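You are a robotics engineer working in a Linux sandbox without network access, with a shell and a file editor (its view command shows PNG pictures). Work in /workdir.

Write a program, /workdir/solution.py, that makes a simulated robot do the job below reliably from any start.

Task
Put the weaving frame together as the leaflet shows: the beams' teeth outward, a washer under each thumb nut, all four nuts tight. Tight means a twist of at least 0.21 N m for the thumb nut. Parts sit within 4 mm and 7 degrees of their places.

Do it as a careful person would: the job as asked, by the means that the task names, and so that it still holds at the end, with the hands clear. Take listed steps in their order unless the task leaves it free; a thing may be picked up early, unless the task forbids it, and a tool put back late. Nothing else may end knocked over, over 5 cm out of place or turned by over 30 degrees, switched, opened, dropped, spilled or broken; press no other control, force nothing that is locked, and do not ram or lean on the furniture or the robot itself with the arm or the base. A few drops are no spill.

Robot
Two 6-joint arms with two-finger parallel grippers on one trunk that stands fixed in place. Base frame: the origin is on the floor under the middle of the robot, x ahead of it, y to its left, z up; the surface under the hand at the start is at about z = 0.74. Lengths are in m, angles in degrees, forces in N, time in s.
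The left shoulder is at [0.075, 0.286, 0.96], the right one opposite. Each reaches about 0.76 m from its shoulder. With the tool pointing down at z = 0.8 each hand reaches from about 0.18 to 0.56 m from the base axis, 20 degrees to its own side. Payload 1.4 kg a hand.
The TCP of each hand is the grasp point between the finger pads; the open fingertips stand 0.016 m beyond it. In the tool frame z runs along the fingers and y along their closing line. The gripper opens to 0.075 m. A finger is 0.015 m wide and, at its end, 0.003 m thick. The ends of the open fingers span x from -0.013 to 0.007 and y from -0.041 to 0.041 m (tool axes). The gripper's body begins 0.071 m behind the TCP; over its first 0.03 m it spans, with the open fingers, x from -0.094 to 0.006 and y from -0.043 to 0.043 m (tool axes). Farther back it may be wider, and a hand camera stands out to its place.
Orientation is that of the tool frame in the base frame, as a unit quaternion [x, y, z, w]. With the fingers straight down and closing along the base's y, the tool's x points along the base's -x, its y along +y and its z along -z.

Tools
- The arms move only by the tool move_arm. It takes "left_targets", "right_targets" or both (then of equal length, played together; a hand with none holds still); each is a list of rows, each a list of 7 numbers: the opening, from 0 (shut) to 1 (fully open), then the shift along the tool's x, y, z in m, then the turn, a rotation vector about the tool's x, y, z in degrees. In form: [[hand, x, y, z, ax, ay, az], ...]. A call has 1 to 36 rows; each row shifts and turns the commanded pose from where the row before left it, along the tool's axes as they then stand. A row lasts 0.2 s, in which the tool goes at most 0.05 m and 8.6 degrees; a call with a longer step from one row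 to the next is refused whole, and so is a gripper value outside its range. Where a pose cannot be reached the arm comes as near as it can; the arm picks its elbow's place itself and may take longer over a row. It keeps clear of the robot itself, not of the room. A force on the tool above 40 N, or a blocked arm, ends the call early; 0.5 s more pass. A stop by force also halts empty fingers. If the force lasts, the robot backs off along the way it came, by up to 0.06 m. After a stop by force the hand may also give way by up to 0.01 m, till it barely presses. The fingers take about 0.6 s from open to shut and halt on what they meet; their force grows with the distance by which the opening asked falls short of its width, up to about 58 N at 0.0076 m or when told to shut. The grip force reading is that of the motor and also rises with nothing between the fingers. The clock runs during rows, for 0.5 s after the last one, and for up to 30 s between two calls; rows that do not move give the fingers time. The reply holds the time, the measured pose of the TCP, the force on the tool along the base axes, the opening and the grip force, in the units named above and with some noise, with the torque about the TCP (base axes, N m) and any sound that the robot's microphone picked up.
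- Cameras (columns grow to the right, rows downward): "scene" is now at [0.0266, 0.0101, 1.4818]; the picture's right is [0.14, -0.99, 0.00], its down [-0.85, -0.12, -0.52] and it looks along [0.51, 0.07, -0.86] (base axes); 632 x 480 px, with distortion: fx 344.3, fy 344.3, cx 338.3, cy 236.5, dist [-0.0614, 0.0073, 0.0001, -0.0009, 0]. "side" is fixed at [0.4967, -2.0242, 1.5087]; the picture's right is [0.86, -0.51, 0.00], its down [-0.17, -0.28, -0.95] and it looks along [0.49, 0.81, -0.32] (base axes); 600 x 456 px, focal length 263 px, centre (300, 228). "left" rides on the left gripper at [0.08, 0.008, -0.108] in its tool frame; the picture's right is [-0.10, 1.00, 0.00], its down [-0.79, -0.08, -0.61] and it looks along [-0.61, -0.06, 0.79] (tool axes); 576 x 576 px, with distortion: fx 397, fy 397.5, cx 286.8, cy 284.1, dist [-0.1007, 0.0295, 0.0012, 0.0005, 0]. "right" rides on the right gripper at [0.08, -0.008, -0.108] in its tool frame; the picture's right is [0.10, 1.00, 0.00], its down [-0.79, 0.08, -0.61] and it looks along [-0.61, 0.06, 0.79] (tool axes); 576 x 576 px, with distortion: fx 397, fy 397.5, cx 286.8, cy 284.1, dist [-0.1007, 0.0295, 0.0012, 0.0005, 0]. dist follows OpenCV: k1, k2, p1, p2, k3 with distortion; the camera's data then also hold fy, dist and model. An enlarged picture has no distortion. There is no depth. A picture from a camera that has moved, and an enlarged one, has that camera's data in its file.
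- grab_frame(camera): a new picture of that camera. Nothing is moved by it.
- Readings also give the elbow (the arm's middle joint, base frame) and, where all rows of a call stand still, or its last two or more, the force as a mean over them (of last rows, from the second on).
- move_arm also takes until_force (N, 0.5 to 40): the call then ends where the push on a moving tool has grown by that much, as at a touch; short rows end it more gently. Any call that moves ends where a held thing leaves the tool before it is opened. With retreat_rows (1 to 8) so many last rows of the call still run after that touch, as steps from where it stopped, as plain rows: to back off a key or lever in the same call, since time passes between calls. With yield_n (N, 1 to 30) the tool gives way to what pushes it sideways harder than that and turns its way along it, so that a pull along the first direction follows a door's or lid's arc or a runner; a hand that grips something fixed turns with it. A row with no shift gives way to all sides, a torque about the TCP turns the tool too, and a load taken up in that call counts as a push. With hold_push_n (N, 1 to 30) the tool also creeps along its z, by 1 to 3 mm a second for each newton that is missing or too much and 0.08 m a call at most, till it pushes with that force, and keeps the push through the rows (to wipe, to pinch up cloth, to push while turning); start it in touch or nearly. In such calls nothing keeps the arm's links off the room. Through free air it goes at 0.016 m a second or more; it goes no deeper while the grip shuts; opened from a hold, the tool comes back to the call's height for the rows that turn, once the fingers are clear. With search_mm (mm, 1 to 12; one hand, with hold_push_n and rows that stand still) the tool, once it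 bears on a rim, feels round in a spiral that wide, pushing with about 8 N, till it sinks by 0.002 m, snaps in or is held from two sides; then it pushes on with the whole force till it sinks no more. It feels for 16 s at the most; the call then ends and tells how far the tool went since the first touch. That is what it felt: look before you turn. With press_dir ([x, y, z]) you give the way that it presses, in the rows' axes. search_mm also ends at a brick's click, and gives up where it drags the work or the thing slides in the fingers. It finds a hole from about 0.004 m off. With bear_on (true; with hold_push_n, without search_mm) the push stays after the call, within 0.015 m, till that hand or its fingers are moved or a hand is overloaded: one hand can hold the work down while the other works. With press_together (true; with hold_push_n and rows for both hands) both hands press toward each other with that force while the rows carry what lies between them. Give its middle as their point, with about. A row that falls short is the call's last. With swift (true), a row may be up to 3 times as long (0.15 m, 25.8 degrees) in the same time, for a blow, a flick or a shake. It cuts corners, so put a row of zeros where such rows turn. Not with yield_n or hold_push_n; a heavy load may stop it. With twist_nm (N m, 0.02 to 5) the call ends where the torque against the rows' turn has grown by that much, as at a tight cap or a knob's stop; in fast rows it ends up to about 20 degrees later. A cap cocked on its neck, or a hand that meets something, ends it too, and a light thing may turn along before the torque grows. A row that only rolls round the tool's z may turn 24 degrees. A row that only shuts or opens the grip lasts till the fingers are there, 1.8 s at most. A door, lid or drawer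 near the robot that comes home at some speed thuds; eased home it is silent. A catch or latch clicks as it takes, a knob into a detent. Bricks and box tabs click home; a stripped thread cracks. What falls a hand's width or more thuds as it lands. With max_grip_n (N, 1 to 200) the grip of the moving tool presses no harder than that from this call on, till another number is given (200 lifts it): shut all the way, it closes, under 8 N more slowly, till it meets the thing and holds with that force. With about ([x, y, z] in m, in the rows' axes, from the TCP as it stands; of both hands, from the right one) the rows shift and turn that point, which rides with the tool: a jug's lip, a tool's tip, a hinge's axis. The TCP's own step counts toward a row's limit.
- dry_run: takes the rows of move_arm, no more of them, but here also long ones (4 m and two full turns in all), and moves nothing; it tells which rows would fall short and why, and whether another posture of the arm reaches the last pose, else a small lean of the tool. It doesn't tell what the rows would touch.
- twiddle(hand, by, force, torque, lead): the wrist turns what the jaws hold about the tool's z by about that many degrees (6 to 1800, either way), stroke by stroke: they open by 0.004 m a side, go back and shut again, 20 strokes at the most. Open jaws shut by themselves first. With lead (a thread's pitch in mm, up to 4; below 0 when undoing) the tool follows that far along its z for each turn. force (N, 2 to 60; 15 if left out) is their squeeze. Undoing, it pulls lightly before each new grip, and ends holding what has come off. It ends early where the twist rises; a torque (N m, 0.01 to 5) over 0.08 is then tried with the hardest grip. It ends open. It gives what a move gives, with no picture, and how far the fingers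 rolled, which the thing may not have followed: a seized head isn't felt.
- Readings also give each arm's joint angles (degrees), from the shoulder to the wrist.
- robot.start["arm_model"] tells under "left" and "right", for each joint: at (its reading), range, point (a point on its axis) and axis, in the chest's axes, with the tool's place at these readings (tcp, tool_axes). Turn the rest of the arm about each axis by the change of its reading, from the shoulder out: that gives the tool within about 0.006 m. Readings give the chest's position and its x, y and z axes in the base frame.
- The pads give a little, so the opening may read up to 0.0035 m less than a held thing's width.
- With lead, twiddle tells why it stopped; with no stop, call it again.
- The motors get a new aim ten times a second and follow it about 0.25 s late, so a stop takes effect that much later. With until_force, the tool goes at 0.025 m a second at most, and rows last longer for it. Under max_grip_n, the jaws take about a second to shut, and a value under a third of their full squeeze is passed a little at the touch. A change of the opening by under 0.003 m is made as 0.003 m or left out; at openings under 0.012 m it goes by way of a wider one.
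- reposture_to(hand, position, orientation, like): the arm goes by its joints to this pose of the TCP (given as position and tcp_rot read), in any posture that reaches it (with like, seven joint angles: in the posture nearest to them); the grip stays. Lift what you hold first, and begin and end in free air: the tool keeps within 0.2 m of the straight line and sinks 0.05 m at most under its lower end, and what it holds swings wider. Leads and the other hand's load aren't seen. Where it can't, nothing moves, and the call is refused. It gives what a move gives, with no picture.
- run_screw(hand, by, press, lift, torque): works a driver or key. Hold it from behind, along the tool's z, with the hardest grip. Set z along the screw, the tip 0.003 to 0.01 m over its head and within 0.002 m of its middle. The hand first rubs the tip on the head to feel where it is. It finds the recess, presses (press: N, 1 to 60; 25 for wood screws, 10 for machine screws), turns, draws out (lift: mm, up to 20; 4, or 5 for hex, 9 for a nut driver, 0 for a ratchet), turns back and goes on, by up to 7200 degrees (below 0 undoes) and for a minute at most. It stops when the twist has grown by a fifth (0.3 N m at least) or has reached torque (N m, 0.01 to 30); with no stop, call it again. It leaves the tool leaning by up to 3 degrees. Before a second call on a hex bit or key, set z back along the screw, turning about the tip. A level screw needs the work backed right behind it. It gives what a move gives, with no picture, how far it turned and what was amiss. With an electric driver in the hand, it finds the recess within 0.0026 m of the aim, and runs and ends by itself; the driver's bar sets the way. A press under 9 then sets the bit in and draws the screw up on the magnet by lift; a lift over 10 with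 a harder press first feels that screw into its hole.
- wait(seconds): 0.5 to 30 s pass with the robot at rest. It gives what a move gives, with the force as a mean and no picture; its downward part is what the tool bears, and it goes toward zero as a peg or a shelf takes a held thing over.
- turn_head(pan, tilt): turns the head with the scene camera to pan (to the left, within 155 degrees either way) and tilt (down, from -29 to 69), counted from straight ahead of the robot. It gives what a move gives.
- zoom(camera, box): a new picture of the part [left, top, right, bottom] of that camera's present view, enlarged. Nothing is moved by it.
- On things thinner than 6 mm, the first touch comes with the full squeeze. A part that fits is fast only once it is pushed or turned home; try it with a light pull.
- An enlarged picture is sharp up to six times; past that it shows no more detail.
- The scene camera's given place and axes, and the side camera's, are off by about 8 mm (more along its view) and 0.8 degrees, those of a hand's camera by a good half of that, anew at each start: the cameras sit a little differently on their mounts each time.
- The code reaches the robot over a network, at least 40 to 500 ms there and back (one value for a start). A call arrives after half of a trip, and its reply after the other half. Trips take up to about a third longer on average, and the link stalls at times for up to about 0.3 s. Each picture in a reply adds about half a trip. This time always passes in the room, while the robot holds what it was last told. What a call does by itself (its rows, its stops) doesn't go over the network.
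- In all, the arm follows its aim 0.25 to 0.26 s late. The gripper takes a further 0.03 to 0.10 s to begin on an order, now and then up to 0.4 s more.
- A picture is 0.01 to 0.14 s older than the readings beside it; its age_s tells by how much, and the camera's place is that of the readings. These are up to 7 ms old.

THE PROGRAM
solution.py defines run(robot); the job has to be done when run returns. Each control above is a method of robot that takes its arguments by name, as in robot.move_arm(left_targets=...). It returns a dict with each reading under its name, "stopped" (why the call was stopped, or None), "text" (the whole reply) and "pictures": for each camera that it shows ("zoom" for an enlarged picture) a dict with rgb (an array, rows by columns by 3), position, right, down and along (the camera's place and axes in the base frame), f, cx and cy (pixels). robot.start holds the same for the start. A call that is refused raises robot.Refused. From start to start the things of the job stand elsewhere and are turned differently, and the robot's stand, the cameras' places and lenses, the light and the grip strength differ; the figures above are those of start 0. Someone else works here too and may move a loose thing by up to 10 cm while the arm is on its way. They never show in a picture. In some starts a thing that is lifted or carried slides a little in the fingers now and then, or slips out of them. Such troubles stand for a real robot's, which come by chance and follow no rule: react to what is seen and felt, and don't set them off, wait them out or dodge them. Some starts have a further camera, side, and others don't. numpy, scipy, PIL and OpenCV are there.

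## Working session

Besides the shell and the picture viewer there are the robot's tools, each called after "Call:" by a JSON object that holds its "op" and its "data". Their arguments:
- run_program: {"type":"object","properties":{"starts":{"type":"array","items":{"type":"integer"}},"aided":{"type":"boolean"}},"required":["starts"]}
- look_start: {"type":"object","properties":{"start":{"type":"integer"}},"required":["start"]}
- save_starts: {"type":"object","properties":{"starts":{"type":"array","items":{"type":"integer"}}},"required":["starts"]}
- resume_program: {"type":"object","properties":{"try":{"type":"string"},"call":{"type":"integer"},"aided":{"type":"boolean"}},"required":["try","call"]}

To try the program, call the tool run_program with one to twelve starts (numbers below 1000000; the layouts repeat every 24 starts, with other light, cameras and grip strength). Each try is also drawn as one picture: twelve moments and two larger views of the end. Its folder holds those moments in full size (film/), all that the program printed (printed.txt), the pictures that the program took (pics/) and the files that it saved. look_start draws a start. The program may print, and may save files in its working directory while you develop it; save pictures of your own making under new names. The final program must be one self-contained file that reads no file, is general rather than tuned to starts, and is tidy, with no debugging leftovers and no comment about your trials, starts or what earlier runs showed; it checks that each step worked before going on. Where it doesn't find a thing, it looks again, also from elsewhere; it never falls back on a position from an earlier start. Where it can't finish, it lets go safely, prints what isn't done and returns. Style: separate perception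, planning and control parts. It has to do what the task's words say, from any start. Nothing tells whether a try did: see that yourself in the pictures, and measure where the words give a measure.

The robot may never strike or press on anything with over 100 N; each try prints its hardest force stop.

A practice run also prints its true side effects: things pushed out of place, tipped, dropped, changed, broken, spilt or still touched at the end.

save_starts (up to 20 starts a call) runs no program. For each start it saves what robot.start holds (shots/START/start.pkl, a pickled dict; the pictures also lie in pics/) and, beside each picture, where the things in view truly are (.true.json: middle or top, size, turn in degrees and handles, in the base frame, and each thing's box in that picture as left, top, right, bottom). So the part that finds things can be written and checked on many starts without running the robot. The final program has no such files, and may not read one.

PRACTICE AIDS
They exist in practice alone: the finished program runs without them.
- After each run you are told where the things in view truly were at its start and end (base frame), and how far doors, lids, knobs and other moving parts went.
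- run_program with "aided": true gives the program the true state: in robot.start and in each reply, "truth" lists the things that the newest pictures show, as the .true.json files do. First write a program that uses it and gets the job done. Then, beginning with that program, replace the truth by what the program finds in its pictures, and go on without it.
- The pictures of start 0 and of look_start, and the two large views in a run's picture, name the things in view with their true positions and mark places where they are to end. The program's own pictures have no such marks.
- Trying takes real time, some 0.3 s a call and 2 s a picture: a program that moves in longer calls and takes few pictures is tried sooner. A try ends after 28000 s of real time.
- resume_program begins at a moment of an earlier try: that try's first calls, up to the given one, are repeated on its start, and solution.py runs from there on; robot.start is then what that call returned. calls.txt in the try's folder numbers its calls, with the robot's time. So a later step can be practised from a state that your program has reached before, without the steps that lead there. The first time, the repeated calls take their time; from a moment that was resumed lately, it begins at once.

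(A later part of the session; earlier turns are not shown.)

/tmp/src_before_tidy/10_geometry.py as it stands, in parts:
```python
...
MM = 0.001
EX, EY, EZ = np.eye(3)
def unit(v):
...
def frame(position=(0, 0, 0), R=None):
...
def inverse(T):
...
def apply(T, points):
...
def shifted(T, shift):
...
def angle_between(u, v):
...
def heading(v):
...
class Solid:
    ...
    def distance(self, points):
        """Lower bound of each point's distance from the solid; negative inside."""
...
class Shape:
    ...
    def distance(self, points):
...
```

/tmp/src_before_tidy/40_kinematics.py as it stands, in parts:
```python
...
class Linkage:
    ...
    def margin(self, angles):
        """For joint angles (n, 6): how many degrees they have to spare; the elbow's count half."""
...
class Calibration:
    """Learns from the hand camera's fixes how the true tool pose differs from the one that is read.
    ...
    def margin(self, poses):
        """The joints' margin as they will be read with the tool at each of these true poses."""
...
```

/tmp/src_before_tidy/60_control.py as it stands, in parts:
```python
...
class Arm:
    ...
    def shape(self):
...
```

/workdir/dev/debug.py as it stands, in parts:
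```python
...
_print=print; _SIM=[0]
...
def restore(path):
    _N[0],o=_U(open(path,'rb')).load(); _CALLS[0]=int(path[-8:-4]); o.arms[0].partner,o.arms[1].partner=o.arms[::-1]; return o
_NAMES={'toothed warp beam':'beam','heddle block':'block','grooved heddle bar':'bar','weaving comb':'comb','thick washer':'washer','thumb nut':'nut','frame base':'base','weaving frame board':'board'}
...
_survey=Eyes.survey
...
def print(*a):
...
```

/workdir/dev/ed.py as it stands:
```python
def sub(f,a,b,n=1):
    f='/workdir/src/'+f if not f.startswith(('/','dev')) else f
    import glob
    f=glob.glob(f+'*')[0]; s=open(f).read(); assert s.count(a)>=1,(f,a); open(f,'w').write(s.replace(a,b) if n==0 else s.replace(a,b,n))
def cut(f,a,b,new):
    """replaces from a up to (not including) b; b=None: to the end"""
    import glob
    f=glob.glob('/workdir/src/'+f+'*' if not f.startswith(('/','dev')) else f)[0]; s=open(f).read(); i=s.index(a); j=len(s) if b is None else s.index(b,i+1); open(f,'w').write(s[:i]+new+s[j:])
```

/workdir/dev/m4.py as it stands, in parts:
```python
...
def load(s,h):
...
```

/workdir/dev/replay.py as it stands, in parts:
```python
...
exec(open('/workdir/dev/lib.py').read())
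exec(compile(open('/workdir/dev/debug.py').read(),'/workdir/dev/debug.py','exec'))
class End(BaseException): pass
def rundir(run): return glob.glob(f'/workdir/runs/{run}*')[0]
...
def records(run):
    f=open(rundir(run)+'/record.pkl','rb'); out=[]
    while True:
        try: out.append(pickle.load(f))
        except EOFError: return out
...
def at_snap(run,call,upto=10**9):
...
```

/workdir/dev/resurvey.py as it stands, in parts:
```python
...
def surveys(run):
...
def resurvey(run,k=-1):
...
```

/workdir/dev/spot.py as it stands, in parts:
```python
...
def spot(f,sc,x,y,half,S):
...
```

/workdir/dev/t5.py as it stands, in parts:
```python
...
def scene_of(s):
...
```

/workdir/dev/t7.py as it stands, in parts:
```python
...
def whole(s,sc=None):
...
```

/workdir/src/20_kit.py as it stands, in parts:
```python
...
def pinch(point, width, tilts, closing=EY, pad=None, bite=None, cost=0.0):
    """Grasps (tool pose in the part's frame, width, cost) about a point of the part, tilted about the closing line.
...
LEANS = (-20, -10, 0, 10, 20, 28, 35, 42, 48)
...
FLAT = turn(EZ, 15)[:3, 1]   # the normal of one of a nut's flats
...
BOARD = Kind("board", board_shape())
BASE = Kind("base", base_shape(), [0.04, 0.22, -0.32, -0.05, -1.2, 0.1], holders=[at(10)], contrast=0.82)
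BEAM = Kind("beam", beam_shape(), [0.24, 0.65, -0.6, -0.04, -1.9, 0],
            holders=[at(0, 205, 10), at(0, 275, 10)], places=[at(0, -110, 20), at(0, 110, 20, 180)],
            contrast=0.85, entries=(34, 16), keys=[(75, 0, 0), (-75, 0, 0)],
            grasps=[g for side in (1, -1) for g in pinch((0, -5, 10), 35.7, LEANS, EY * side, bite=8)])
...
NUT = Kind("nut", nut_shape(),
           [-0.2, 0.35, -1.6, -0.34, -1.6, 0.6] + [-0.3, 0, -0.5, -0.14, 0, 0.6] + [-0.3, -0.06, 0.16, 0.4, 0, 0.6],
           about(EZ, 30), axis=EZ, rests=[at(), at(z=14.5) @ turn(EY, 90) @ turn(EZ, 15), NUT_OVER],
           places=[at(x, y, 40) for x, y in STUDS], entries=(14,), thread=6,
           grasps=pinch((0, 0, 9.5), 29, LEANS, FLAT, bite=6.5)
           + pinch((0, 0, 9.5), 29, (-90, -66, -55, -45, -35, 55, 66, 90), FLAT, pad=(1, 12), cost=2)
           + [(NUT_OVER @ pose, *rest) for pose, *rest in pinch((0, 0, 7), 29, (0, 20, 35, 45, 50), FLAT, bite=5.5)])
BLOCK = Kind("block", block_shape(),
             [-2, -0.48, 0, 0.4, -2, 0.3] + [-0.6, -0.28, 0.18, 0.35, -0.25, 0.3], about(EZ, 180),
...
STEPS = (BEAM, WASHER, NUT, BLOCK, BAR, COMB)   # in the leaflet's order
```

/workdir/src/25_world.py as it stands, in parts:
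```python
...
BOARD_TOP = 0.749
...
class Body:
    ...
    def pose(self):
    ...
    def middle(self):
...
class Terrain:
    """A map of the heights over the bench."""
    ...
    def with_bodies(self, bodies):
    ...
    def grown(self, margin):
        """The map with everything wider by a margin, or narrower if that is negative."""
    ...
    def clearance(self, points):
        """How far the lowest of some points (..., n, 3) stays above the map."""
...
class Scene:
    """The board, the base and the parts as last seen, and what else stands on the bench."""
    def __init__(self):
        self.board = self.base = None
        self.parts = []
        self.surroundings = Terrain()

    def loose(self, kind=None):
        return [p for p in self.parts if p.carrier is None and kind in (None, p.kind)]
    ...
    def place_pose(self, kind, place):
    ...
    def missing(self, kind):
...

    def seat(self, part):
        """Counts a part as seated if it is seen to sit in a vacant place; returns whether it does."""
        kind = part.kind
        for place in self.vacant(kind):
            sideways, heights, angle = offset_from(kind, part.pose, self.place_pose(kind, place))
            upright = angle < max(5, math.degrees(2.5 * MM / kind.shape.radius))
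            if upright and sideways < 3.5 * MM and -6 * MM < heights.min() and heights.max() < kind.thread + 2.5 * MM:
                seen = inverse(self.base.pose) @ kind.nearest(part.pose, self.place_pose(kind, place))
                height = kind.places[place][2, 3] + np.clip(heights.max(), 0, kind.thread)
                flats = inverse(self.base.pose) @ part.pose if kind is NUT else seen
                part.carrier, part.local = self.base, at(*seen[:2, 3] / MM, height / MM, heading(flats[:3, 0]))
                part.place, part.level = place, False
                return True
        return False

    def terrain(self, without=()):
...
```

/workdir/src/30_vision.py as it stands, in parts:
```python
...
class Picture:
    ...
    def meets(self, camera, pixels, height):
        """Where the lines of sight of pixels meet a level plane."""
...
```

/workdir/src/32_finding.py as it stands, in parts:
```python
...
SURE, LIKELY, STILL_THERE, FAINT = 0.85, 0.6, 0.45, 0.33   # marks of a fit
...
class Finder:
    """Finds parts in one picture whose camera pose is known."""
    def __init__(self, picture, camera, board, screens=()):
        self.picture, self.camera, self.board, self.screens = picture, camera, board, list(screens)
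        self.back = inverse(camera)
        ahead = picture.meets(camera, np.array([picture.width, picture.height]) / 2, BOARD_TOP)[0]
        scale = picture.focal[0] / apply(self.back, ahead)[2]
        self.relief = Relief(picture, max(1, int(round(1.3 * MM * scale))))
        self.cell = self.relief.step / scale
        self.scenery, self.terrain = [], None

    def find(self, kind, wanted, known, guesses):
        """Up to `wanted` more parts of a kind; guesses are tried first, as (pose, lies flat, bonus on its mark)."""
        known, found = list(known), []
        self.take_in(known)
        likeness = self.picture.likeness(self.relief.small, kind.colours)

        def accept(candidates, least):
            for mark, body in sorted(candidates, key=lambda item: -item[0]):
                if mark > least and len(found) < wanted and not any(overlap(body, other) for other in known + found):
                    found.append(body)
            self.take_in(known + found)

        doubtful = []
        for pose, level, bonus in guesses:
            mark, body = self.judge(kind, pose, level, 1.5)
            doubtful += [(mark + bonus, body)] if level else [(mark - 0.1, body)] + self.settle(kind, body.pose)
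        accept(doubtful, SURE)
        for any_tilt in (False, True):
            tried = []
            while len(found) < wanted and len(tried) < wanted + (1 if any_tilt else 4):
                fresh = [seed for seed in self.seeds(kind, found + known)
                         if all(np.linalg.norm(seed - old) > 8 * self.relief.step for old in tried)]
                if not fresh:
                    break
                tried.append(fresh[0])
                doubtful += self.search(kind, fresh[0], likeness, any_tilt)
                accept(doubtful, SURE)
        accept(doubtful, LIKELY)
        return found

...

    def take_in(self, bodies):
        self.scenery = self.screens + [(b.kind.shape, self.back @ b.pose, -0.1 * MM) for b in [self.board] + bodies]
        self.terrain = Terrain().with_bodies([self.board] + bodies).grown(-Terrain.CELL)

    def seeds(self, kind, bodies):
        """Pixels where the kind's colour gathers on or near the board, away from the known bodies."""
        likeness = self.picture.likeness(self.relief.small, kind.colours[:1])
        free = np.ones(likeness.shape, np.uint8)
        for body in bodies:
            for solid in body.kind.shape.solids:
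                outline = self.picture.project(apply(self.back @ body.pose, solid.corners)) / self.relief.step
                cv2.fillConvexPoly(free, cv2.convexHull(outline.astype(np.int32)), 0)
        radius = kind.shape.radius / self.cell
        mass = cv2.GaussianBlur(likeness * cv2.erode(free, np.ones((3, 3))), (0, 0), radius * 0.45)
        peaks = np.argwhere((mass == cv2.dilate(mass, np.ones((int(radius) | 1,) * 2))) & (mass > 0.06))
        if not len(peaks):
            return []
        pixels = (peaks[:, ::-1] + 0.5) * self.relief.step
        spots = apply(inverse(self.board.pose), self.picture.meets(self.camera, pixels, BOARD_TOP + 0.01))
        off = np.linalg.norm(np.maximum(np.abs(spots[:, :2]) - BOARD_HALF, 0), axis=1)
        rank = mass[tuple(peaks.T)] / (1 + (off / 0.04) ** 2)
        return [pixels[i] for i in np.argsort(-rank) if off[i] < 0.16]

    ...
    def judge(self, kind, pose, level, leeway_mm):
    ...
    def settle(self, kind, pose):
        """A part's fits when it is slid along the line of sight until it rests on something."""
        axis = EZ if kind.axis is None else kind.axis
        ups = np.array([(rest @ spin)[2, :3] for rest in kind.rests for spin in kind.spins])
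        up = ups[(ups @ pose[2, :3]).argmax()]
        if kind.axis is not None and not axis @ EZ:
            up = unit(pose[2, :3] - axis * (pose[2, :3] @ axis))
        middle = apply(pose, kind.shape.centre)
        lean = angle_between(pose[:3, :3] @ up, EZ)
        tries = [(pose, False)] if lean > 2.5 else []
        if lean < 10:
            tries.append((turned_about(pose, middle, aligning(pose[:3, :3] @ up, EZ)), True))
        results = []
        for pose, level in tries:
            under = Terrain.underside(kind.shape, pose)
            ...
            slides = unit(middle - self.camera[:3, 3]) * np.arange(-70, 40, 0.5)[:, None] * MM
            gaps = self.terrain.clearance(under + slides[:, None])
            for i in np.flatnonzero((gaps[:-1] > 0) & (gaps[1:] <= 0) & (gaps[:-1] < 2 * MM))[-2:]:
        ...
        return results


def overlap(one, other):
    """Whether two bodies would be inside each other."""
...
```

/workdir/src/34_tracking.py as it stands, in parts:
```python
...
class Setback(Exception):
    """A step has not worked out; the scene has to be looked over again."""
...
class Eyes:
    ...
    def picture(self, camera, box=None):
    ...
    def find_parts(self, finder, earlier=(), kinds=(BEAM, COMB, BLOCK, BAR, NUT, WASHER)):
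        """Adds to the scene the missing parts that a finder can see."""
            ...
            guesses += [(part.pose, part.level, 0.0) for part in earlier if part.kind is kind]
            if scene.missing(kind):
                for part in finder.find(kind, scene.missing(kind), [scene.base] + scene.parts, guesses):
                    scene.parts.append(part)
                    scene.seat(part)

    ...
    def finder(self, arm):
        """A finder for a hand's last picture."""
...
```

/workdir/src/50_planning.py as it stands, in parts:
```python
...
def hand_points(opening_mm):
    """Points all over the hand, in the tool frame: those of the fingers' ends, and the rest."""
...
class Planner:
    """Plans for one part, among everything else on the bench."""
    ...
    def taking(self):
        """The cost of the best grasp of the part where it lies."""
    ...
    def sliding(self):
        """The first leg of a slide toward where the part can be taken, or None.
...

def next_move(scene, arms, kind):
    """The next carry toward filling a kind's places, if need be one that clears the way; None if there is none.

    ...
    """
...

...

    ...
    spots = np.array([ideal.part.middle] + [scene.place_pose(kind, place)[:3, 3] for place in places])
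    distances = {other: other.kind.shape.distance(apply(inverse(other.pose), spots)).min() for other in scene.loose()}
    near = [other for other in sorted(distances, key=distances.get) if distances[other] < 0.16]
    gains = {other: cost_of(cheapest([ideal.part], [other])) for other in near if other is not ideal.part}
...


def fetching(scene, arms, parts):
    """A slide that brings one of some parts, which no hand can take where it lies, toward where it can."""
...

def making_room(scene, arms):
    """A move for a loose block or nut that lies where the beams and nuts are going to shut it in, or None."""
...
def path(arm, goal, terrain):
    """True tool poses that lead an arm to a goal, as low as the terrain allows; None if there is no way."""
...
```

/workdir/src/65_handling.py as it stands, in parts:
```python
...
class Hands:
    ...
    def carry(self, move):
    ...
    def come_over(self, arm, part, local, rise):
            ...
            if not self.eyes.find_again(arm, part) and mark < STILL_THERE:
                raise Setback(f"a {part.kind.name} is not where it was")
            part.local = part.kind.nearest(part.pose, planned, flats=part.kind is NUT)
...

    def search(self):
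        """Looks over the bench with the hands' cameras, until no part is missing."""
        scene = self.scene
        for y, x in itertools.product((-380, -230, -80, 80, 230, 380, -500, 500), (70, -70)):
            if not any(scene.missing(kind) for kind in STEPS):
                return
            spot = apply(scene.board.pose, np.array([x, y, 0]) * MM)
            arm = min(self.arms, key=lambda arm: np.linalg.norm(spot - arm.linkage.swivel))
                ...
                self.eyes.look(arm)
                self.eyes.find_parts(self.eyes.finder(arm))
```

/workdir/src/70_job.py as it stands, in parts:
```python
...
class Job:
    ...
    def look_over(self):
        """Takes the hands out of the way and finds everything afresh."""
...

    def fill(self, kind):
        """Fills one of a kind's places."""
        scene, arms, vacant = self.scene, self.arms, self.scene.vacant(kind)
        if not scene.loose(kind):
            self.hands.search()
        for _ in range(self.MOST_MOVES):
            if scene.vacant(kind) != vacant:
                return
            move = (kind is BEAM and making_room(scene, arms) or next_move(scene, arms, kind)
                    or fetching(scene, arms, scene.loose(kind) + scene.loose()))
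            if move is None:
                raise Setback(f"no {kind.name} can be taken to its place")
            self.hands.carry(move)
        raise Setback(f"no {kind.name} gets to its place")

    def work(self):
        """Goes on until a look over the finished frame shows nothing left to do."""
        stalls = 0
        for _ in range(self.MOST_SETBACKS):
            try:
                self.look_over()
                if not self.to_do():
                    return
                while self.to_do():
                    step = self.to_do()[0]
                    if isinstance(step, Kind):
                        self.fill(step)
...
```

```bash
cd /workdir; ls runs/036_start16 | grep -v -E '^(look|snap)'; ls runs/*/record.pkl | tr '\n' ' ' | sed 's/runs\///g; s/\/record.pkl//g'; echo; cat dev/t9.py; cat dev/lib.py | head -30
```

```text
calls.txt
film
film.png
log.txt
pics
printed.txt
record.pkl
solution.py
terrain.png
011_start0 012_start0 013_start0 014_start0 015_start0 016_start0 017_start0 018_start0 019_start0 020_start0 021_start0 022_start0 023_start0 024_start0 025_start0 026_start0 027_start0 028_start0 028_start1 028_start3 028_start7 034_start51 034_start57 034_start58 034_start73 035_start73 035_start74 035_start75 035_start77 035_start78 035_start79 035_start81 035_start83 036_start12 036_start13 036_start14 036_start15 036_start16 036_start17 036_start18 036_start19 036_start20 036_start21 036_start22 036_start23 
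# t9.py [starts]: redoes the first survey of the recorded layouts and compares with the cached scenes
exec(open('/workdir/dev/t5.py').read().split("if __name__")[0])
for s in D:
    if any(a.isdigit() for a in sys.argv) and str(s) not in sys.argv: continue
    old=scene_of(s)[0]; t=time.time(); sc=setup(s)[0]; out=[]
    for p in old.parts:
        c=[q for q in sc.parts if q.kind is p.kind]
        q=min(c,key=lambda q:np.linalg.norm(q.middle-p.middle)) if c else None
        d,a=gap(p.pose,p.kind.nearest(q.pose,p.pose)) if q else (9,0)
        if d>.0015 or a>4 or p.level!=q.level: out.append(f'{p.kind.name} {np.round(p.middle*1000)} {d*1000:.1f}/{a:.0f} {p.level}>{q and q.level}')
    print(s,len(old.parts),len(sc.parts),'base %.1f'%(gap(old.base.pose,sc.base.pose)[0]*1000),*out,'%.0fs'%(time.time()-t),flush=True)
import glob,pickle,sys,time,json,os
sys.path.insert(0,'/workdir/dev')
for _f in sorted(glob.glob('/workdir/src/*.py')): exec(compile(open(_f).read(),_f,'exec'))
np.set_printoptions(linewidth=200,suppress=True,precision=2)
from sheet import sheet
NAMES={'toothed warp beam':BEAM,'heddle block':BLOCK,'grooved heddle bar':BAR,'weaving comb':COMB,'thick washer':WASHER,'thumb nut':NUT,'frame base':BASE,'weaving frame board':BOARD}
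def true_pose(t):
    k=NAMES[t['name']]; T=frame(t['centre'])@turn(EZ,t['yaw']+90)
    return T@frame(-k.shape.centre)
def draw(pic,C,items,im=None,col=(255,0,255)):
    im=pic.rgb.copy() if im is None else im; Ci=inverse(C); sc=[(s,Ci@T,-1e-4) for s,T in items]
    for s,T,_ in sc:
        if pic.may_show(s,T):
            for p in Trace(pic,s,T,sc,4).pixels: cv2.circle(im,tuple(np.round(p*16).astype(int).tolist()),10,col,-1,cv2.LINE_AA,4)
    return im
```

```bash
cd /workdir; export OMP_NUM_THREADS=1 OPENBLAS_NUM_THREADS=1; ls shots | tr '\n' ' '; cat > dev/t14.py <<'E'
# t14.py [-v] [runs]: redoes the first survey of recorded runs and compares with the truth; caches scenes for dev/t15.py
exec(open('/workdir/dev/resurvey.py').read().split("J=Finder.judge")[0])
def truth(layout):
    out=[]
    for f in glob.glob(f'/workdir/shots/{layout}/pics/*.true.json'):
        j=json.load(open(f))
        for t in (j if isinstance(j,list) else j['things']):
            if t['name'] in NAMES and not any(o[0] is NAMES[t['name']] and np.allclose(o[1],t['centre'],atol=.003) for o in out): out.append((NAMES[t['name']],np.array(t['centre'])))
    return out
def first(run):
    i=surveys(run)[0]; snaps=sorted(glob.glob(rundir(run)+'/snap*.pkl')); h=at_snap(run,int(snaps[0][-8:-4])); h.eyes.robot._r.i=i-1
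    sc=Scene(); sc.board=h.scene.board; h.scene=h.eyes.scene=sc; _survey(h.eyes); return h
if __name__=='__main__':
  runs=[a for a in sys.argv[1:] if a[0]!='-'] or sorted(d.split('/')[-2] for d in glob.glob('/workdir/runs/03[4-9]*/record.pkl')+glob.glob('/workdir/runs/04*/record.pkl'))
  if '-0' in sys.argv: runs=runs[::2]
  if '-1' in sys.argv: runs=runs[1::2]
  for run in runs:
    t=time.time(); h=first(run); sc=h.scene; T=truth(int(run.split('start')[1])%24); B=[c for k,c in T if k is BOARD][0]; out=[]
    to=frame([B[0],B[1],BOARD_TOP])@inverse(sc.board.pose); left=list(sc.parts)
    for k,c in T:
        if k in STEPS:
            def mid(p): v=apply(to@p.pose,k.shape.corners); return (v.min(0)+v.max(0))/2
            q=min((p for p in left if p.kind is k),key=lambda p:np.linalg.norm(mid(p)-c),default=None); d=9 if q is None else np.linalg.norm(mid(q)-c)
            if d<.012: left.remove(q)
            if d>.004: out.append(f'{k.name}{np.round(c*1000).astype(int)}:'+('MISSED' if d>=.012 else f'{d*1000:.0f}mm'))
    out+=[f"extra {p.kind.name}{'~'*(not p.level)}{np.round(apply(to,p.middle)*1000).astype(int)}" for p in left]
    _print(run[2:3]+run[9:].rjust(3,'_'),len([1 for k,c in T if k in STEPS]),len(sc.parts),*out,'%.0fs'%(time.time()-t),flush=True)
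    pickle.dump((sc.board.pose,sc.base.pose,[(p.kind.name,p.pose,p.level) for p in sc.parts],sc.surroundings.heights.astype(np.float16)),open(f'/workdir/dev/scenes/{run}.pkl','wb'))
E
cat > dev/all14 <<'E'
#!/bin/bash
cd /workdir; export OMP_NUM_THREADS=1 OPENBLAS_NUM_THREADS=1; (python3 dev/t14.py -0 "$@" > /tmp/p1 2>&1 & python3 dev/t14.py -1 "$@" > /tmp/p2 2>&1; wait); cat /tmp/p1 /tmp/p2 | sort | cut -c1-200
E
chmod +x dev/all14; head -c 400 shots/16/pics/000_scene.true.json; echo; dev/all14
```

```text
0 1 10 11 12 13 14 15 16 17 18 19 2 20 21 22 23 3 4 5 6 7 8 9 {"time_s": 0.0, "things": [{"name": "toothed warp beam", "centre": [0.51, 0.22, 0.767], "size": [0.036, 0.196, 0.016], "yaw": -90.0, "tilt": 0, "foot_top_z": [0.759, 0.775], "box": [277, 207, 299, 240]}, {"name": "heddle block", "centre": [0.514, -0.449, 0.755], "size": [0.03, 0.02, 0.046], "yaw": 91.0, "tilt": 90, "foot_top_z": [0.74, 0.77], "box": [539, 238, 561, 252]}, {"name": "toothed warp be
4_51 14 14 7s
4_57 14 14 7s
4_58 14 14 9s
4_73 14 14 7s
5_73 14 14 8s
5_74 14 14 7s
5_75 14 14 6s
5_77 14 14 6s
5_78 14 14 5s
5_79 14 14 7s
5_81 14 14 6s
5_83 14 14 6s
6_12 14 14 7s
6_13 14 14 5s
6_14 14 14 32s
6_15 14 14 10s
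6_16 14 13 washer[ 547 -231  760]:MISSED 11s
6_17 14 13 washer[545 -85 761]:MISSED 20s
6_18 14 14 35s
6_19 14 14 6s
6_20 14 14 washer[ 539 -295  759]:MISSED extra washer~[686 158 749] 11s
6_21 14 14 5s
6_22 14 14 7s
6_23 14 14 nut[ 401 -259  756]:MISSED extra nut[ 644 -332  767] 24s
```

```bash
cd /workdir; export OMP_NUM_THREADS=1 OPENBLAS_NUM_THREADS=1; cat > /tmp/e.py <<'E'
import sys; sys.path.insert(0,'/workdir/dev')
from ed import *
sub('32',"self.scenery, self.terrain = [], None","self.scenery, self.grounds = [], []")
sub('32',"""                if mark > least and len(found) < wanted and not any(overlap(body, other) for other in known + found):
""","""                if mark > least and len(found) < wanted and not any(self.clash(body, other) for other in known + found):
""")
cut('32',"    def take_in(self, bodies):","    def seeds(",'''    def take_in(self, bodies):
        """Takes note of the known bodies: they hide things, and things lie on them, or under those that lean."""
        self.scenery = self.screens + [(b.kind.shape, self.back @ b.pose, -0.1 * MM) for b in [self.board] + bodies]
        lying = [body for body in bodies if body.level or body.place is not None]
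        self.grounds = [Terrain().with_bodies([self.board] + some).grown(-Terrain.CELL) for some in (bodies, lying)]

    def clash(self, one, other):
        """Whether two bodies would be inside each other, or are one thing taken for two at different distances."""
        apart = one.middle - other.middle
        if one.kind is other.kind:
            aside = np.linalg.norm(np.cross(apart, unit(one.middle - self.camera[:3, 3])))
            return np.linalg.norm(apart) < 0.015 or aside < 0.008
        return other.kind.shape.distance(apply(inverse(other.pose), one.middle[None]))[0] < -5 * MM

''')
cut('32',"            gaps = self.terrain.clearance(under + slides[:, None])",None,'''            rests = {}
            for gaps in (ground.clearance(under + slides[:, None]) for ground in self.grounds):
                touching = np.flatnonzero((gaps[:-1] > 0) & (gaps[1:] <= 0) & (gaps[:-1] < 2 * MM))
                rests.update({i: shifted(pose, slides[i] - EZ * gaps[i]) for i in touching[-2:]})
            for rest in rests.values():
                mark, body = self.judge(kind, rest, level, 1)
                results.append((mark + 0.06 * level, body))
        return results
''')
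E
python3 /tmp/e.py; grep -n "overlap" src/*.py dev/*.py | head; cat > dev/t16.py <<'E'
# t16.py KIND RUN...: the candidates of the first survey
exec(open('/workdir/dev/t14.py').read().split("if __name__")[0])
S=Finder.search; K=globals()[sys.argv[1]]
def search(self,kind,seed,likeness,any_tilt):
    r=S(self,kind,seed,likeness,any_tilt)
    if kind is K: _print(' ',any_tilt,np.round(self.picture.meets(self.camera,seed,.76)[0,:2]*1000),*[f"{m:.2f}{'~'*(not b.level)}{np.round(b.middle*1000).astype(int)}{angle_between(b.pose[:3,2],EZ):.0f}" for m,b in sorted(r,key=lambda x:-x[0])[:3]])
    return r
Finder.search=search
for run in sys.argv[2:]: _print(run); first(run)
E
python3 dev/t16.py WASHER 036_start16 036_start17 036_start20;  python3 dev/t16.py NUT 036_start23 036_start14
```

```text
036_start16
  False [ 548. -233.] 0.32[ 553 -231  759]0
  False [691. 159.] 0.12[706 169 742]0
  False [699.  43.] 0.23[718  35 742]0
  False [698.  -5.] 0.12~[721 -15 743]6 0.10[722 -14 742]0
  False [694. 132.] 0.18[716 127 742]0
  False [696.  95.] 0.21[723 101 742]0
  False [703. -87.] 0.22[ 724 -101  742]0
  False [ 550. -455.] 0.19[ 566 -461  742]0 0.16~[ 566 -461  742]3
  True [ 548. -233.] 0.62~[ 552 -231  759]23 0.50~[ 545 -228  769]24 0.34~[ 546 -229  768]95
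  True [691. 159.] 0.45~[702 154 750]49 0.29~[701 167 747]34
  True [699.  43.] 0.59~[722  45 751]90 0.32~[722  44 751]90
  True [698.  -5.] 0.48~[708 -16 749]49 0.26~[707 -12 747]34
  True [694. 132.] 0.46~[702 145 749]49 0.29~[702 133 747]34
036_start17
  False [544. -74.] 0.38[547 -72 759]0 0.29[540 -71 767]0
  False [ 550. -289.] 0.21[ 567 -298  742]0 0.17~[ 566 -298  742]3
  False [699. 277.] 0.23[720 289 742]0
  False [698. 222.] 0.15[715 236 742]0
  False [693.  90.] 0.17[713 101 742]0
  False [695. 243.] 0.15[715 236 742]0
  False [698. 313.] 0.18[720 311 742]0
  False [693. 186.] 0.16[716 184 742]0
  True [544. -74.] 0.71~[547 -72 759]20 0.46~[540 -70 770]20 0.36~[539 -71 767]54
  True [ 550. -289.] 0.45~[ 553 -304  750]55 0.33~[ 548 -303  750]55
  True [699. 277.] 0.39~[707 288 749]49 0.37~[728 274 750]54
  True [698. 222.] 0.45~[723 229 751]92 0.42~[722 228 751]88
  True [693.  90.] 0.51~[695  76 749]48 0.40~[719  91 751]88
036_start20
  False [ 519. -315.] 0.86[ 523 -315  759]0
036_start23
  False [ 369. -126.] 1.70[ 371 -126  756]0 1.60[ 371 -126  756]0
  False [ 438. -166.] 1.56[ 441 -166  756]0 1.53[ 441 -166  756]0
  False [ 652. -329.] 1.63[ 655 -329  756]0 1.56[ 655 -329  756]0 1.30[ 645 -324  767]0
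  False [ 391. -242.] 1.59[ 403 -251  756]0 1.38[ 403 -251  756]0
036_start14
  False [ 358. -100.] 1.63[360 -99 756]0 1.56[360 -99 756]0
  False [ 281. -356.] 0.57~[ 281 -358  755]84 0.31[ 281 -357  754]90 0.30[ 282 -356  755]90
  False [ 273. -255.] 1.77[ 281 -260  756]0 1.71[ 281 -260  756]0
  False [ 332. -231.] 1.32[ 343 -239  756]0 1.18[ 343 -239  756]0
  False [642.  90.] 0.30[652  77 747]0 0.25[630 102 754]90
  False [667. -61.] 0.45[659 -58 754]90 0.43[659 -58 754]90
  False [ 671. -144.] 0.60~[ 663 -143  755]93 0.52~[ 666 -144  755]93 0.42[ 663 -144  754]90
  False [ 511. -463.] 0.30~[ 510 -471  755]101 0.29[ 500 -468  754]90
  True [ 281. -356.] 1.17~[ 283 -360  751]40 1.11~[ 282 -360  751]40
```

```bash
cd /workdir; export OMP_NUM_THREADS=1 OPENBLAS_NUM_THREADS=1; grep -n "clash\|grounds" src/*.py | cut -c1-110; cat > dev/t15.py <<'E'
# t15.py [runs]: whole job in the kinematic fake from the scenes that t14.py has cached, with the run's own calibration
exec(open('/workdir/dev/t7.py').read().split("if __name__")[0])
class _U(pickle.Unpickler):
    def persistent_load(s,i): return None if i in('robot','None') else globals()[i]
_faked=faked; CAL=[]
def faked(s,sc=None):
    h,r=_faked(s,sc)
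    if not os.environ.get('ADV'):
        for a,v in zip(h.arms,CAL): a.calibration.values=v.copy(); a.calibration.values[30:]=0
    return h,r
def load(run):
    fs=sorted(glob.glob(f'/workdir/runs/{run}/snap*.pkl')); CAL[:]=[a.calibration.values for a in _U(open(fs[min(6,len(fs)-1)],'rb')).load()[1].arms]
    return scene_of(run)[0]
if __name__=='__main__':
  runs=[a for a in sys.argv[1:] if a[0]!='-'] or sorted(f.split('/')[-1][:-4] for f in glob.glob('/workdir/dev/scenes/0*_start*.pkl'))
  if '-0' in sys.argv: runs=runs[::2]
  if '-1' in sys.argv: runs=runs[1::2]
  for run in runs: whole(run[2:3]+run[9:].rjust(3,'_'),load(run))
E
cat > dev/all15 <<'E'
#!/bin/bash
cd /workdir; export OMP_NUM_THREADS=1 OPENBLAS_NUM_THREADS=1; (python3 dev/t15.py -0 "$@" > /tmp/p1 2>&1 & python3 dev/t15.py -1 "$@" > /tmp/p2 2>&1; wait); cat /tmp/p1 /tmp/p2 | sort | sed -E 's/(be|wa|nu|ba)[LR][0-9]+>[0-9]\([0-5]\) //g; s/T[lr][0-9]+ //g; s/be[LR][0-9]+>s\([0-9]+\) //g; s/sim .*cpu//' | cut -c1-330
E
chmod +x dev/all15; dev/all14 | grep -v "14 14 [0-9]*s$"; dev/all15 036_start{12..23}
```

```text
src/32_finding.py:94:        self.scenery, self.grounds = [], []
src/32_finding.py:104:                if mark > least and len(found) < wanted and not any(self.clash(body, oth
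src/32_finding.py:148:        self.grounds = [Terrain().with_bodies([self.board] + some).grown(-Terrain.CELL) 
src/32_finding.py:150:    def clash(self, one, other):
src/32_finding.py:235:            for gaps in (ground.clearance(under + slides[:, None]) for ground in self.gr
6_12 waL35>1(6) waR10>s(10) blR0>s(9) blL24>0(3) blL35>1(5) coR28>s(11) coL0>0(0)  26s
6_13 waR0>s(11) blR35>0(3) blR24>1(1) coR35>0(5)  31s
6_14 blR35>0(3) blR12>1(0) coR35>0(5)  15s
6_15 blR4>s(16) blR45>0(8) coR0>s(2) blR24>s(16) blR35>1(7) coL35>0(5)  42s
6_16 beL42>0(6) waR0>s(12) blR35>s(5) blR45>0(5) blR12>s(15) blR35>1(7) coR42>0(7)  39s
6_17 waR45>1(12) blR31>s(5) waR16>s(13) nuR48SLIDE[ 0 -3] SETBACK no nut can be taken to its place  88s
6_18 blR24>0(2) blR0>1(0) coR24>0(2)  29s
6_19 waL35>2(8) blL35>0(3) blL35>1(4) coR28>s(10) coL0>0(0)  22s
6_20 beL42>0(8) waR0>s(12) blR32>s(5) blR45>0(5) blR12>1(0) coR35>0(6)  48s
6_21 nuR28SLIDE[ 1 -4] blR35>0(5) blR12>1(0) coR42>0(7)  29s
6_22 baL10>s(3) blL24>0(1) blL45>1(5) coR24>s(9) coL0>0(0)  19s
6_23 waR10>s(12) waR20>s(11) coR28>s(7) nuR42>2(7) blR55>0(10) blR24>1(2) coL28>0(4)  20s
```

```bash
cd /workdir; export OMP_NUM_THREADS=1 OPENBLAS_NUM_THREADS=1; cat > /tmp/a.py <<'E'
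exec(open('/workdir/dev/t15.py').read().split("if __name__=='__main__':\n  runs")[0])
sc=load('036_start17'); h,r=faked('x',sc); nut=max(sc.loose(NUT),key=lambda p:p.middle[0]); print(apply(inverse(sc.board.pose),nut.middle)*1000,heading(nut.pose[:3,0]),h.arms[1].linkage.swivel)
P=Planner(sc,h.arms,nut,sc.loose()); arm=h.arms[1]
for name,vals in (('own',arm.calibration.values.copy()),('prior',Calibration(arm.linkage).values),('zero',0*arm.calibration.values)):
  arm.calibration.values=vals; print(name)
  for g in (7,8,9+5,9+6):
    row=[]
    for s in range(12):
        T=nut.pose@NUT.spins[s]@NUT.grasps[g]
        if abs(heading(T[:3,2]))>50: continue
        up=shifted(T,EZ*.06); m=arm.calibration.margin(np.array([T,up])); ends,rest=hand_points(39); e=apply(T,np.r_[ends,hand_points(29)[0]])
        row.append(f'h{heading(T[:3,2]):.0f} m{m[0]:.0f}/{m[1]:.0f} e{P.tight.clearance(e)*1000:.1f} r{P.wide.clearance(apply(T,rest))*1000:.0f}')
    print('  lean %.0f'%angle_between(T[:3,2],-EZ),*row,sep=' | ')
E
python3 /tmp/a.py; python3 dev/spot.py 2 110 036_start17:0:620:-150 036_start17:-1:620:-150 | cut -c1-100
```

```text
[ 146.88 -303.62    7.  ] 1.3382752119017833 [ 0.06 -0.3   0.96]
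own
  lean 42 | h16 m20/18 e-3.2 r10 | h46 m15/13 e-13.0 r10 | h-44 m-8/-8 e-13.0 r10 | h-14 m15/13 e-3.2 r10
  lean 48 | h16 m24/23 e-4.2 r8 | h46 m20/19 e-13.0 r8 | h-44 m-8/-8 e-13.0 r4 | h-14 m19/18 e-4.2 r8
  lean 55 | h16 m29/29 e-5.4 r-6 | h46 m24/24 e-12.9 r-6 | h-44 m-0/-6 e-12.9 r-14 | h-14 m24/24 e-5.4 r-6
  lean 66 | h16 m34/35 e-7.4 r-33 | h46 m29/30 e-12.7 r-41 | h-44 m8/7 e-12.7 r-41 | h-14 m29/30 e-7.4 r-33
prior
  lean 42 | h16 m16/14 e-3.2 r10 | h46 m10/8 e-13.0 r10 | h-44 m-8/-8 e-13.0 r10 | h-14 m10/8 e-3.2 r10
  lean 48 | h16 m21/20 e-4.2 r8 | h46 m16/15 e-13.0 r8 | h-44 m-8/-8 e-13.0 r4 | h-14 m16/15 e-4.2 r8
  lean 55 | h16 m26/26 e-5.4 r-6 | h46 m21/21 e-12.9 r-6 | h-44 m-8/-8 e-12.9 r-14 | h-14 m21/21 e-5.4 r-6
  lean 66 | h16 m31/32 e-7.4 r-33 | h46 m27/27 e-12.7 r-41 | h-44 m2/1 e-12.7 r-41 | h-14 m26/27 e-7.4 r-33
zero
  lean 42 | h16 m16/15 e-3.2 r10 | h46 m11/9 e-13.0 r10 | h-44 m-8/-8 e-13.0 r10 | h-14 m10/8 e-3.2 r10
  lean 48 | h16 m22/21 e-4.2 r8 | h46 m17/15 e-13.0 r8 | h-44 m-8/-8 e-13.0 r4 | h-14 m16/15 e-4.2 r8
  lean 55 | h16 m27/26 e-5.4 r-6 | h46 m22/21 e-12.9 r-6 | h-44 m-8/-8 e-12.9 r-14 | h-14 m21/21 e-5.4 r-6
  lean 66 | h16 m32/32 e-7.4 r-33 | h46 m27/28 e-12.7 r-41 | h-44 m2/2 e-12.7 r-41 | h-14 m27/27 e-7.4 r-33
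036_start17 5 16s be1.05 be0.99 co1.00 wa1.02 wa0.32 wa1.06 wa1.04 | seated | loose be be co bl bl~ 
036_start17 455 13s be0.89 be0.82 co1.01 wa1.13 wa1.12 wa1.04 wa0.33 | seated be be wa wa wa | loose
```

View /workdir/pics/s.png

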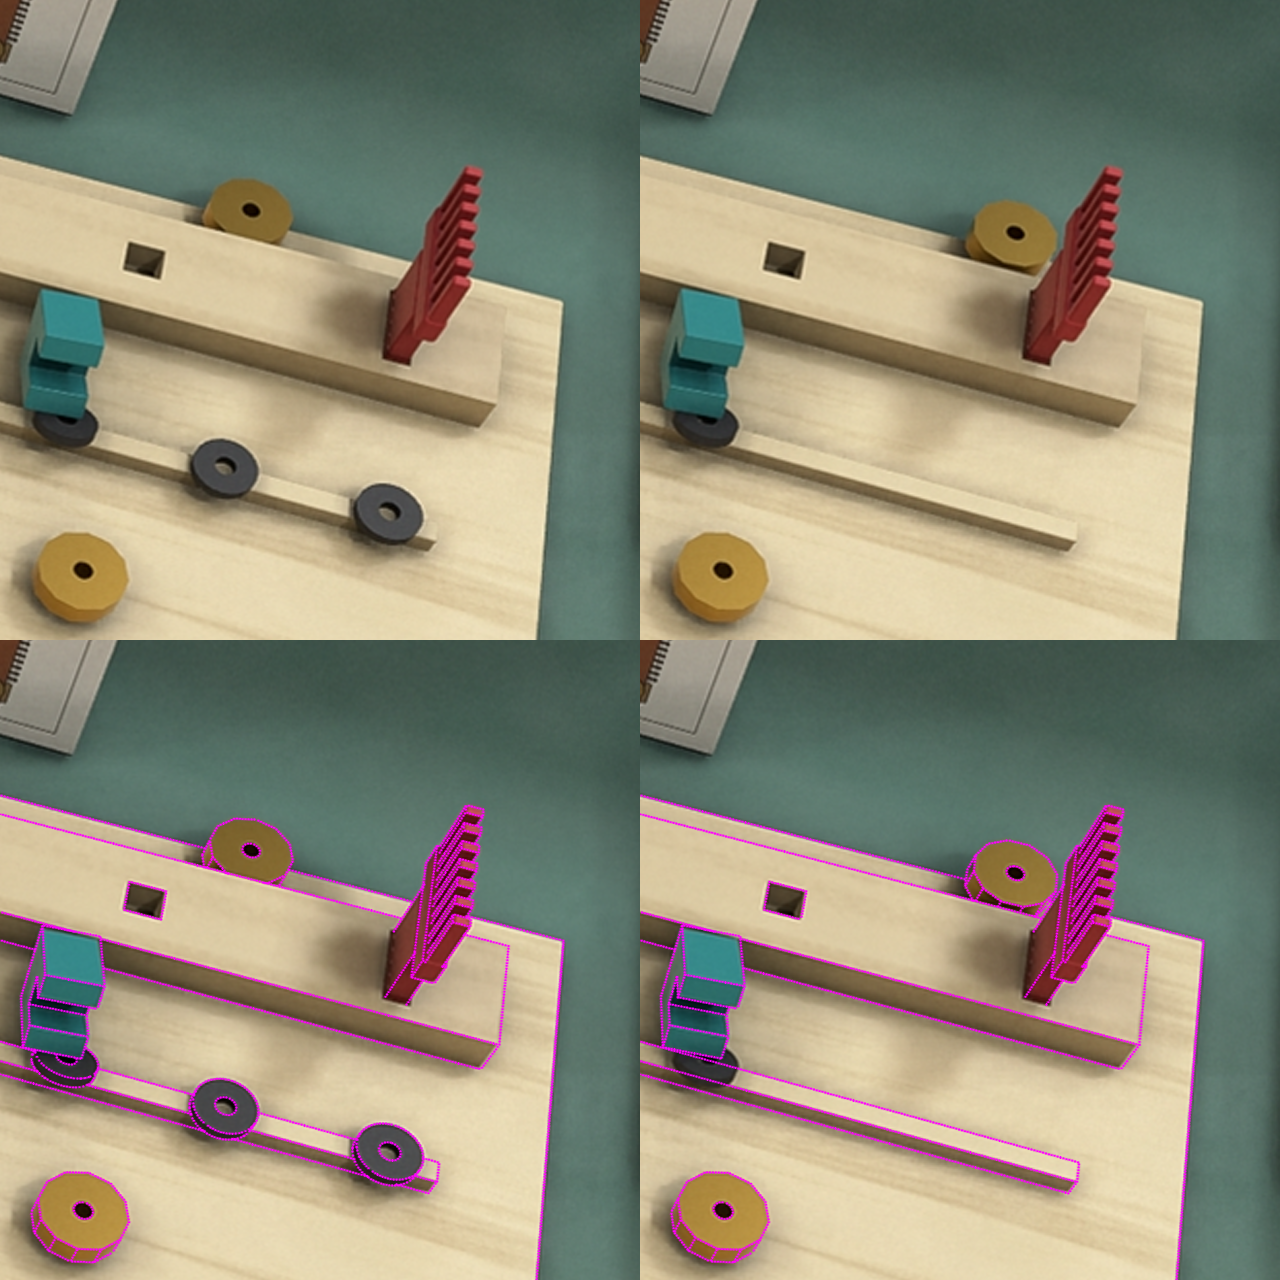

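```bash
cd /workdir; export OMP_NUM_THREADS=1 OPENBLAS_NUM_THREADS=1; cat > /tmp/e.py <<'E'
import sys; sys.path.insert(0,'/workdir/dev')
from ed import *
sub('20',"""           grasps=pinch((0, 0, 9.5), 29, LEANS, FLAT, bite=6.5)
""","""           grasps=pinch((0, 0, 9.5), 29, LEANS, FLAT, bite=6.5)
           + pinch((0, 0, 9.5), 29, LEANS[2:], FLAT, bite=4.5, cost=2)
           + pinch((0, 0, 9.5), 30, LEANS[2:], bite=5, cost=3)
""")
sub('25',"""        self.surroundings = Terrain()
""","""        self.surroundings = Terrain()
        self.doubted = []   # sightings that have come to nothing: (kind, middle)
""")
sub('25',"""    def seat(self, part):""",'''    def doubt(self, part):
        self.doubted.append((part.kind, part.middle))

    def seat(self, part):''')
cut('32',"    def find(self, kind, wanted, known, guesses):","        doubtful = []",'''    def find(self, kind, wanted, known, guesses, doubted=()):
        """Up to `wanted` more parts of a kind; guesses are tried first, as (pose, lies flat, bonus on its mark).

        A part has to show more clearly at a doubted spot.
        """
        known, found = list(known), []
        self.take_in(known)
        likeness = self.picture.likeness(self.relief.small, kind.colours)

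        def accept(candidates, least):
            for mark, body in sorted(candidates, key=lambda item: -item[0]):
                mark -= (SURE - LIKELY) * any(np.linalg.norm(body.middle - spot) < 0.01 for spot in doubted)
                if mark > least and len(found) < wanted and not any(self.clash(body, other) for other in known + found):
                    found.append(body)
            self.take_in(known + found)

''')
sub('32',"        doubtful = []\n","        candidates = []\n")
sub('32',"            doubtful += [(mark + bonus","            candidates += [(mark + bonus")
sub('32',"accept(doubtful, SURE)","accept(SURE)",0)
sub('32',"accept(doubtful, LIKELY)","accept(LIKELY)")
sub('32',"doubtful += self.search","candidates += self.search")
sub('32',"def accept(candidates, least):","def accept(least):")
sub('32',"        known, found = list(known), []\n","        known, candidates, found = list(known), [], []\n")
sub('32',"        candidates = []\n","")
sub('34',"""            if scene.missing(kind):
                for part in finder.find(kind, scene.missing(kind), [scene.base] + scene.parts, guesses):
""","""            doubted = [spot for other, spot in scene.doubted if other is kind]
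            if scene.missing(kind):
                for part in finder.find(kind, scene.missing(kind), [scene.base] + scene.parts, guesses, doubted):
""")
sub('50',"""def making_room(scene, arms):""",'''def uncovering(scene, arms, kind):
    """A move for a loose part that leans on something, which may be a missing part of some kind; or None."""
    homes = np.array([scene.board.pose @ holder for holder in kind.holders or BASE.holders])[:, :3, 3]
    for part in sorted(scene.loose(), key=lambda part: np.linalg.norm(homes - part.middle, axis=1).min()):
        planner = Planner(scene, arms, part)
        if not part.level and (move := planner.aside(part.middle[None]) or planner.sliding()):
            return move
    return None


def making_room(scene, arms):''')
sub('65',"""                raise Setback(f"a {part.kind.name} is not where it was")""","""                self.scene.doubt(part)
                raise Setback(f"a {part.kind.name} is not where it was")""")
sub('65','''    def search(self):
        """Looks over the bench with the hands' cameras, until no part is missing."""''','''    def search(self, kind):
        """Looks over the bench with the hands' cameras, until no part of a kind is missing."""''')
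sub('65',"""            if not any(scene.missing(kind) for kind in STEPS):
                return
""","")
sub('65',"""                self.eyes.find_parts(self.eyes.finder(arm))
""","""                self.eyes.find_parts(self.eyes.finder(arm), kinds=[kind])
            if not scene.missing(kind):
                return
        if not scene.loose(kind):
            raise Setback(f"a {kind.name} is nowhere to be seen")
""")
cut('70',"    def fill(self, kind):","    def work(self):",'''    def fill(self, kind):
        """Fills one of a kind's places."""
        scene, arms, vacant = self.scene, self.arms, self.scene.vacant(kind)
        for _ in range(self.MOST_MOVES):
            if not scene.loose(kind):
                self.seek(kind)
            elif move := (kind is BEAM and making_room(scene, arms) or next_move(scene, arms, kind)
                          or fetching(scene, arms, kind)):
                self.hands.carry(move)
            else:
                for part in scene.loose(kind):
                    scene.doubt(part)
                raise Setback(f"no {kind.name} can be taken to its place")
            if scene.vacant(kind) != vacant:
                return
        raise Setback(f"no {kind.name} gets to its place")

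    def seek(self, kind):
        """Looks for a missing part: under those that lean on something, or else from other sides."""
        if move := uncovering(self.scene, self.arms, kind):
            self.hands.carry(move)
            self.look_over()
        else:
            self.hands.search(kind)

''')
cut('50',"def fetching(","def uncovering(",'''def fetching(scene, arms, kind):
    """A slide for a part that no hand can take where it lies: one of a kind, or one in the way of that; or None."""
    spots = [part.middle for part in scene.loose(kind)] + [scene.place_pose(kind, i)[:3, 3] for i in scene.vacant(kind)]
    distances = distances_from(scene, np.array(spots))
    for part in sorted(distances, key=distances.get):
        planner = Planner(scene, arms, part)
        if distances[part] < 0.1 and planner.taking() == np.inf and (slide := planner.sliding()):
            return slide
    return None


''')
sub('50',"""    distances = {other: other.kind.shape.distance(apply(inverse(other.pose), spots)).min() for other in scene.loose()}
""","""    distances = distances_from(scene, spots)
""")
sub('50',"def next_move(scene, arms, kind):",'''def distances_from(scene, spots):
    """How near each loose part lies to the nearest of some points."""
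    return {part: part.kind.shape.distance(apply(inverse(part.pose), spots)).min() for part in scene.loose()}


def next_move(scene, arms, kind):''')
sub('dev/debug.py',"o.arms[0].partner,o.arms[1].partner=o.arms[::-1]; return o","o.arms[0].partner,o.arms[1].partner=o.arms[::-1]; o.scene.__dict__.setdefault('doubted',[]); return o")
E
python3 /tmp/e.py; sed -n 84,128p src/32_finding.py; awk 'length>120{print FILENAME":"FNR": "length}' src/*.py; dev/all15 036_start{16,17,20,21,23,14}; tail -22 dev/replay.py | head -14
```

```text
class Finder:
    """Finds parts in one picture whose camera pose is known."""

    def __init__(self, picture, camera, board, screens=()):
        self.picture, self.camera, self.board, self.screens = picture, camera, board, list(screens)
        self.back = inverse(camera)
        ahead = picture.meets(camera, np.array([picture.width, picture.height]) / 2, BOARD_TOP)[0]
        scale = picture.focal[0] / apply(self.back, ahead)[2]
        self.relief = Relief(picture, max(1, int(round(1.3 * MM * scale))))
        self.cell = self.relief.step / scale
        self.scenery, self.grounds = [], []

    def find(self, kind, wanted, known, guesses, doubted=()):
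        """Up to `wanted` more parts of a kind; guesses are tried first, as (pose, lies flat, bonus on its mark).

        A part has to show more clearly at a doubted spot.
        """
        known, candidates, found = list(known), [], []
        self.take_in(known)
        likeness = self.picture.likeness(self.relief.small, kind.colours)

        def accept(least):
            for mark, body in sorted(candidates, key=lambda item: -item[0]):
                mark -= (SURE - LIKELY) * any(np.linalg.norm(body.middle - spot) < 0.01 for spot in doubted)
                if mark > least and len(found) < wanted and not any(self.clash(body, other) for other in known + found):
                    found.append(body)
            self.take_in(known + found)

        for pose, level, bonus in guesses:
            mark, body = self.judge(kind, pose, level, 1.5)
            candidates += [(mark + bonus, body)] if level else [(mark - 0.1, body)] + self.settle(kind, body.pose)
        accept(SURE)
        for any_tilt in (False, True):
            tried = []
            while len(found) < wanted and len(tried) < wanted + (1 if any_tilt else 4):
                fresh = [seed for seed in self.seeds(kind, found + known)
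                         if all(np.linalg.norm(seed - old) > 8 * self.relief.step for old in tried)]
                if not fresh:
                    break
                tried.append(fresh[0])
                candidates += self.search(kind, fresh[0], likeness, any_tilt)
                accept(SURE)
        accept(LIKELY)
        return found

6_14 blR35>0(3) blR12>1(0) coR35>0(5)  14s
6_16 beL42>0(6) waR0>s(12) blR35>s(5) blR45>0(5) blR12>s(15) blR35>1(7) coR42>0(7)  23s
6_17 waR45>1(12) blR31>s(5) waR16>s(13) coR28>s(6) nuR35>s(17) blL35>0(3) blR35>1(4) coL12>0(1)  24s
6_20 beL42>0(8) waR0>s(12) blR32>s(5) blR45>0(5) blR12>1(0) coR35>0(6)  19s
6_21 nuR35>2(9) blR35>0(5) blR12>1(0) coR42>0(7)  16s
6_23 waR10>s(12) waR20>s(11) coR28>s(7) nuR42>2(7) blR55>0(10) blR24>1(2) coL28>0(4)  20s
    def __getattr__(s,n):
        def g(**k):
            s.i+=1
            if n=='move_arm' and s.i<len(s.rec) and s.rec[s.i][0]!=n: s.i-=1; _CALLS[0]-=1; return thaw(s.moved)
            if n=='grab_frame':
                while s.i<len(s.rec) and s.rec[s.i][0]=='move_arm':
                    s.moved=s.rec[s.i][2]; s.i+=1; _CALLS[0]+=1
                    for a in s.arms: a.note(s.moved)
            if s.i<len(s.rec) and s.rec[s.i][0]=='move_arm': s.moved=s.rec[s.i][2]
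            if s.i>=len(s.rec) or _CALLS[0]>=s.upto: raise End('end of record')
            m,_,r=s.rec[s.i]
            if m!=n: raise End(f'diverged at {_CALLS[0]+1}: {n} vs {m}')
            if isinstance(r,str): raise s.Refused(r)
            return thaw(r)
```

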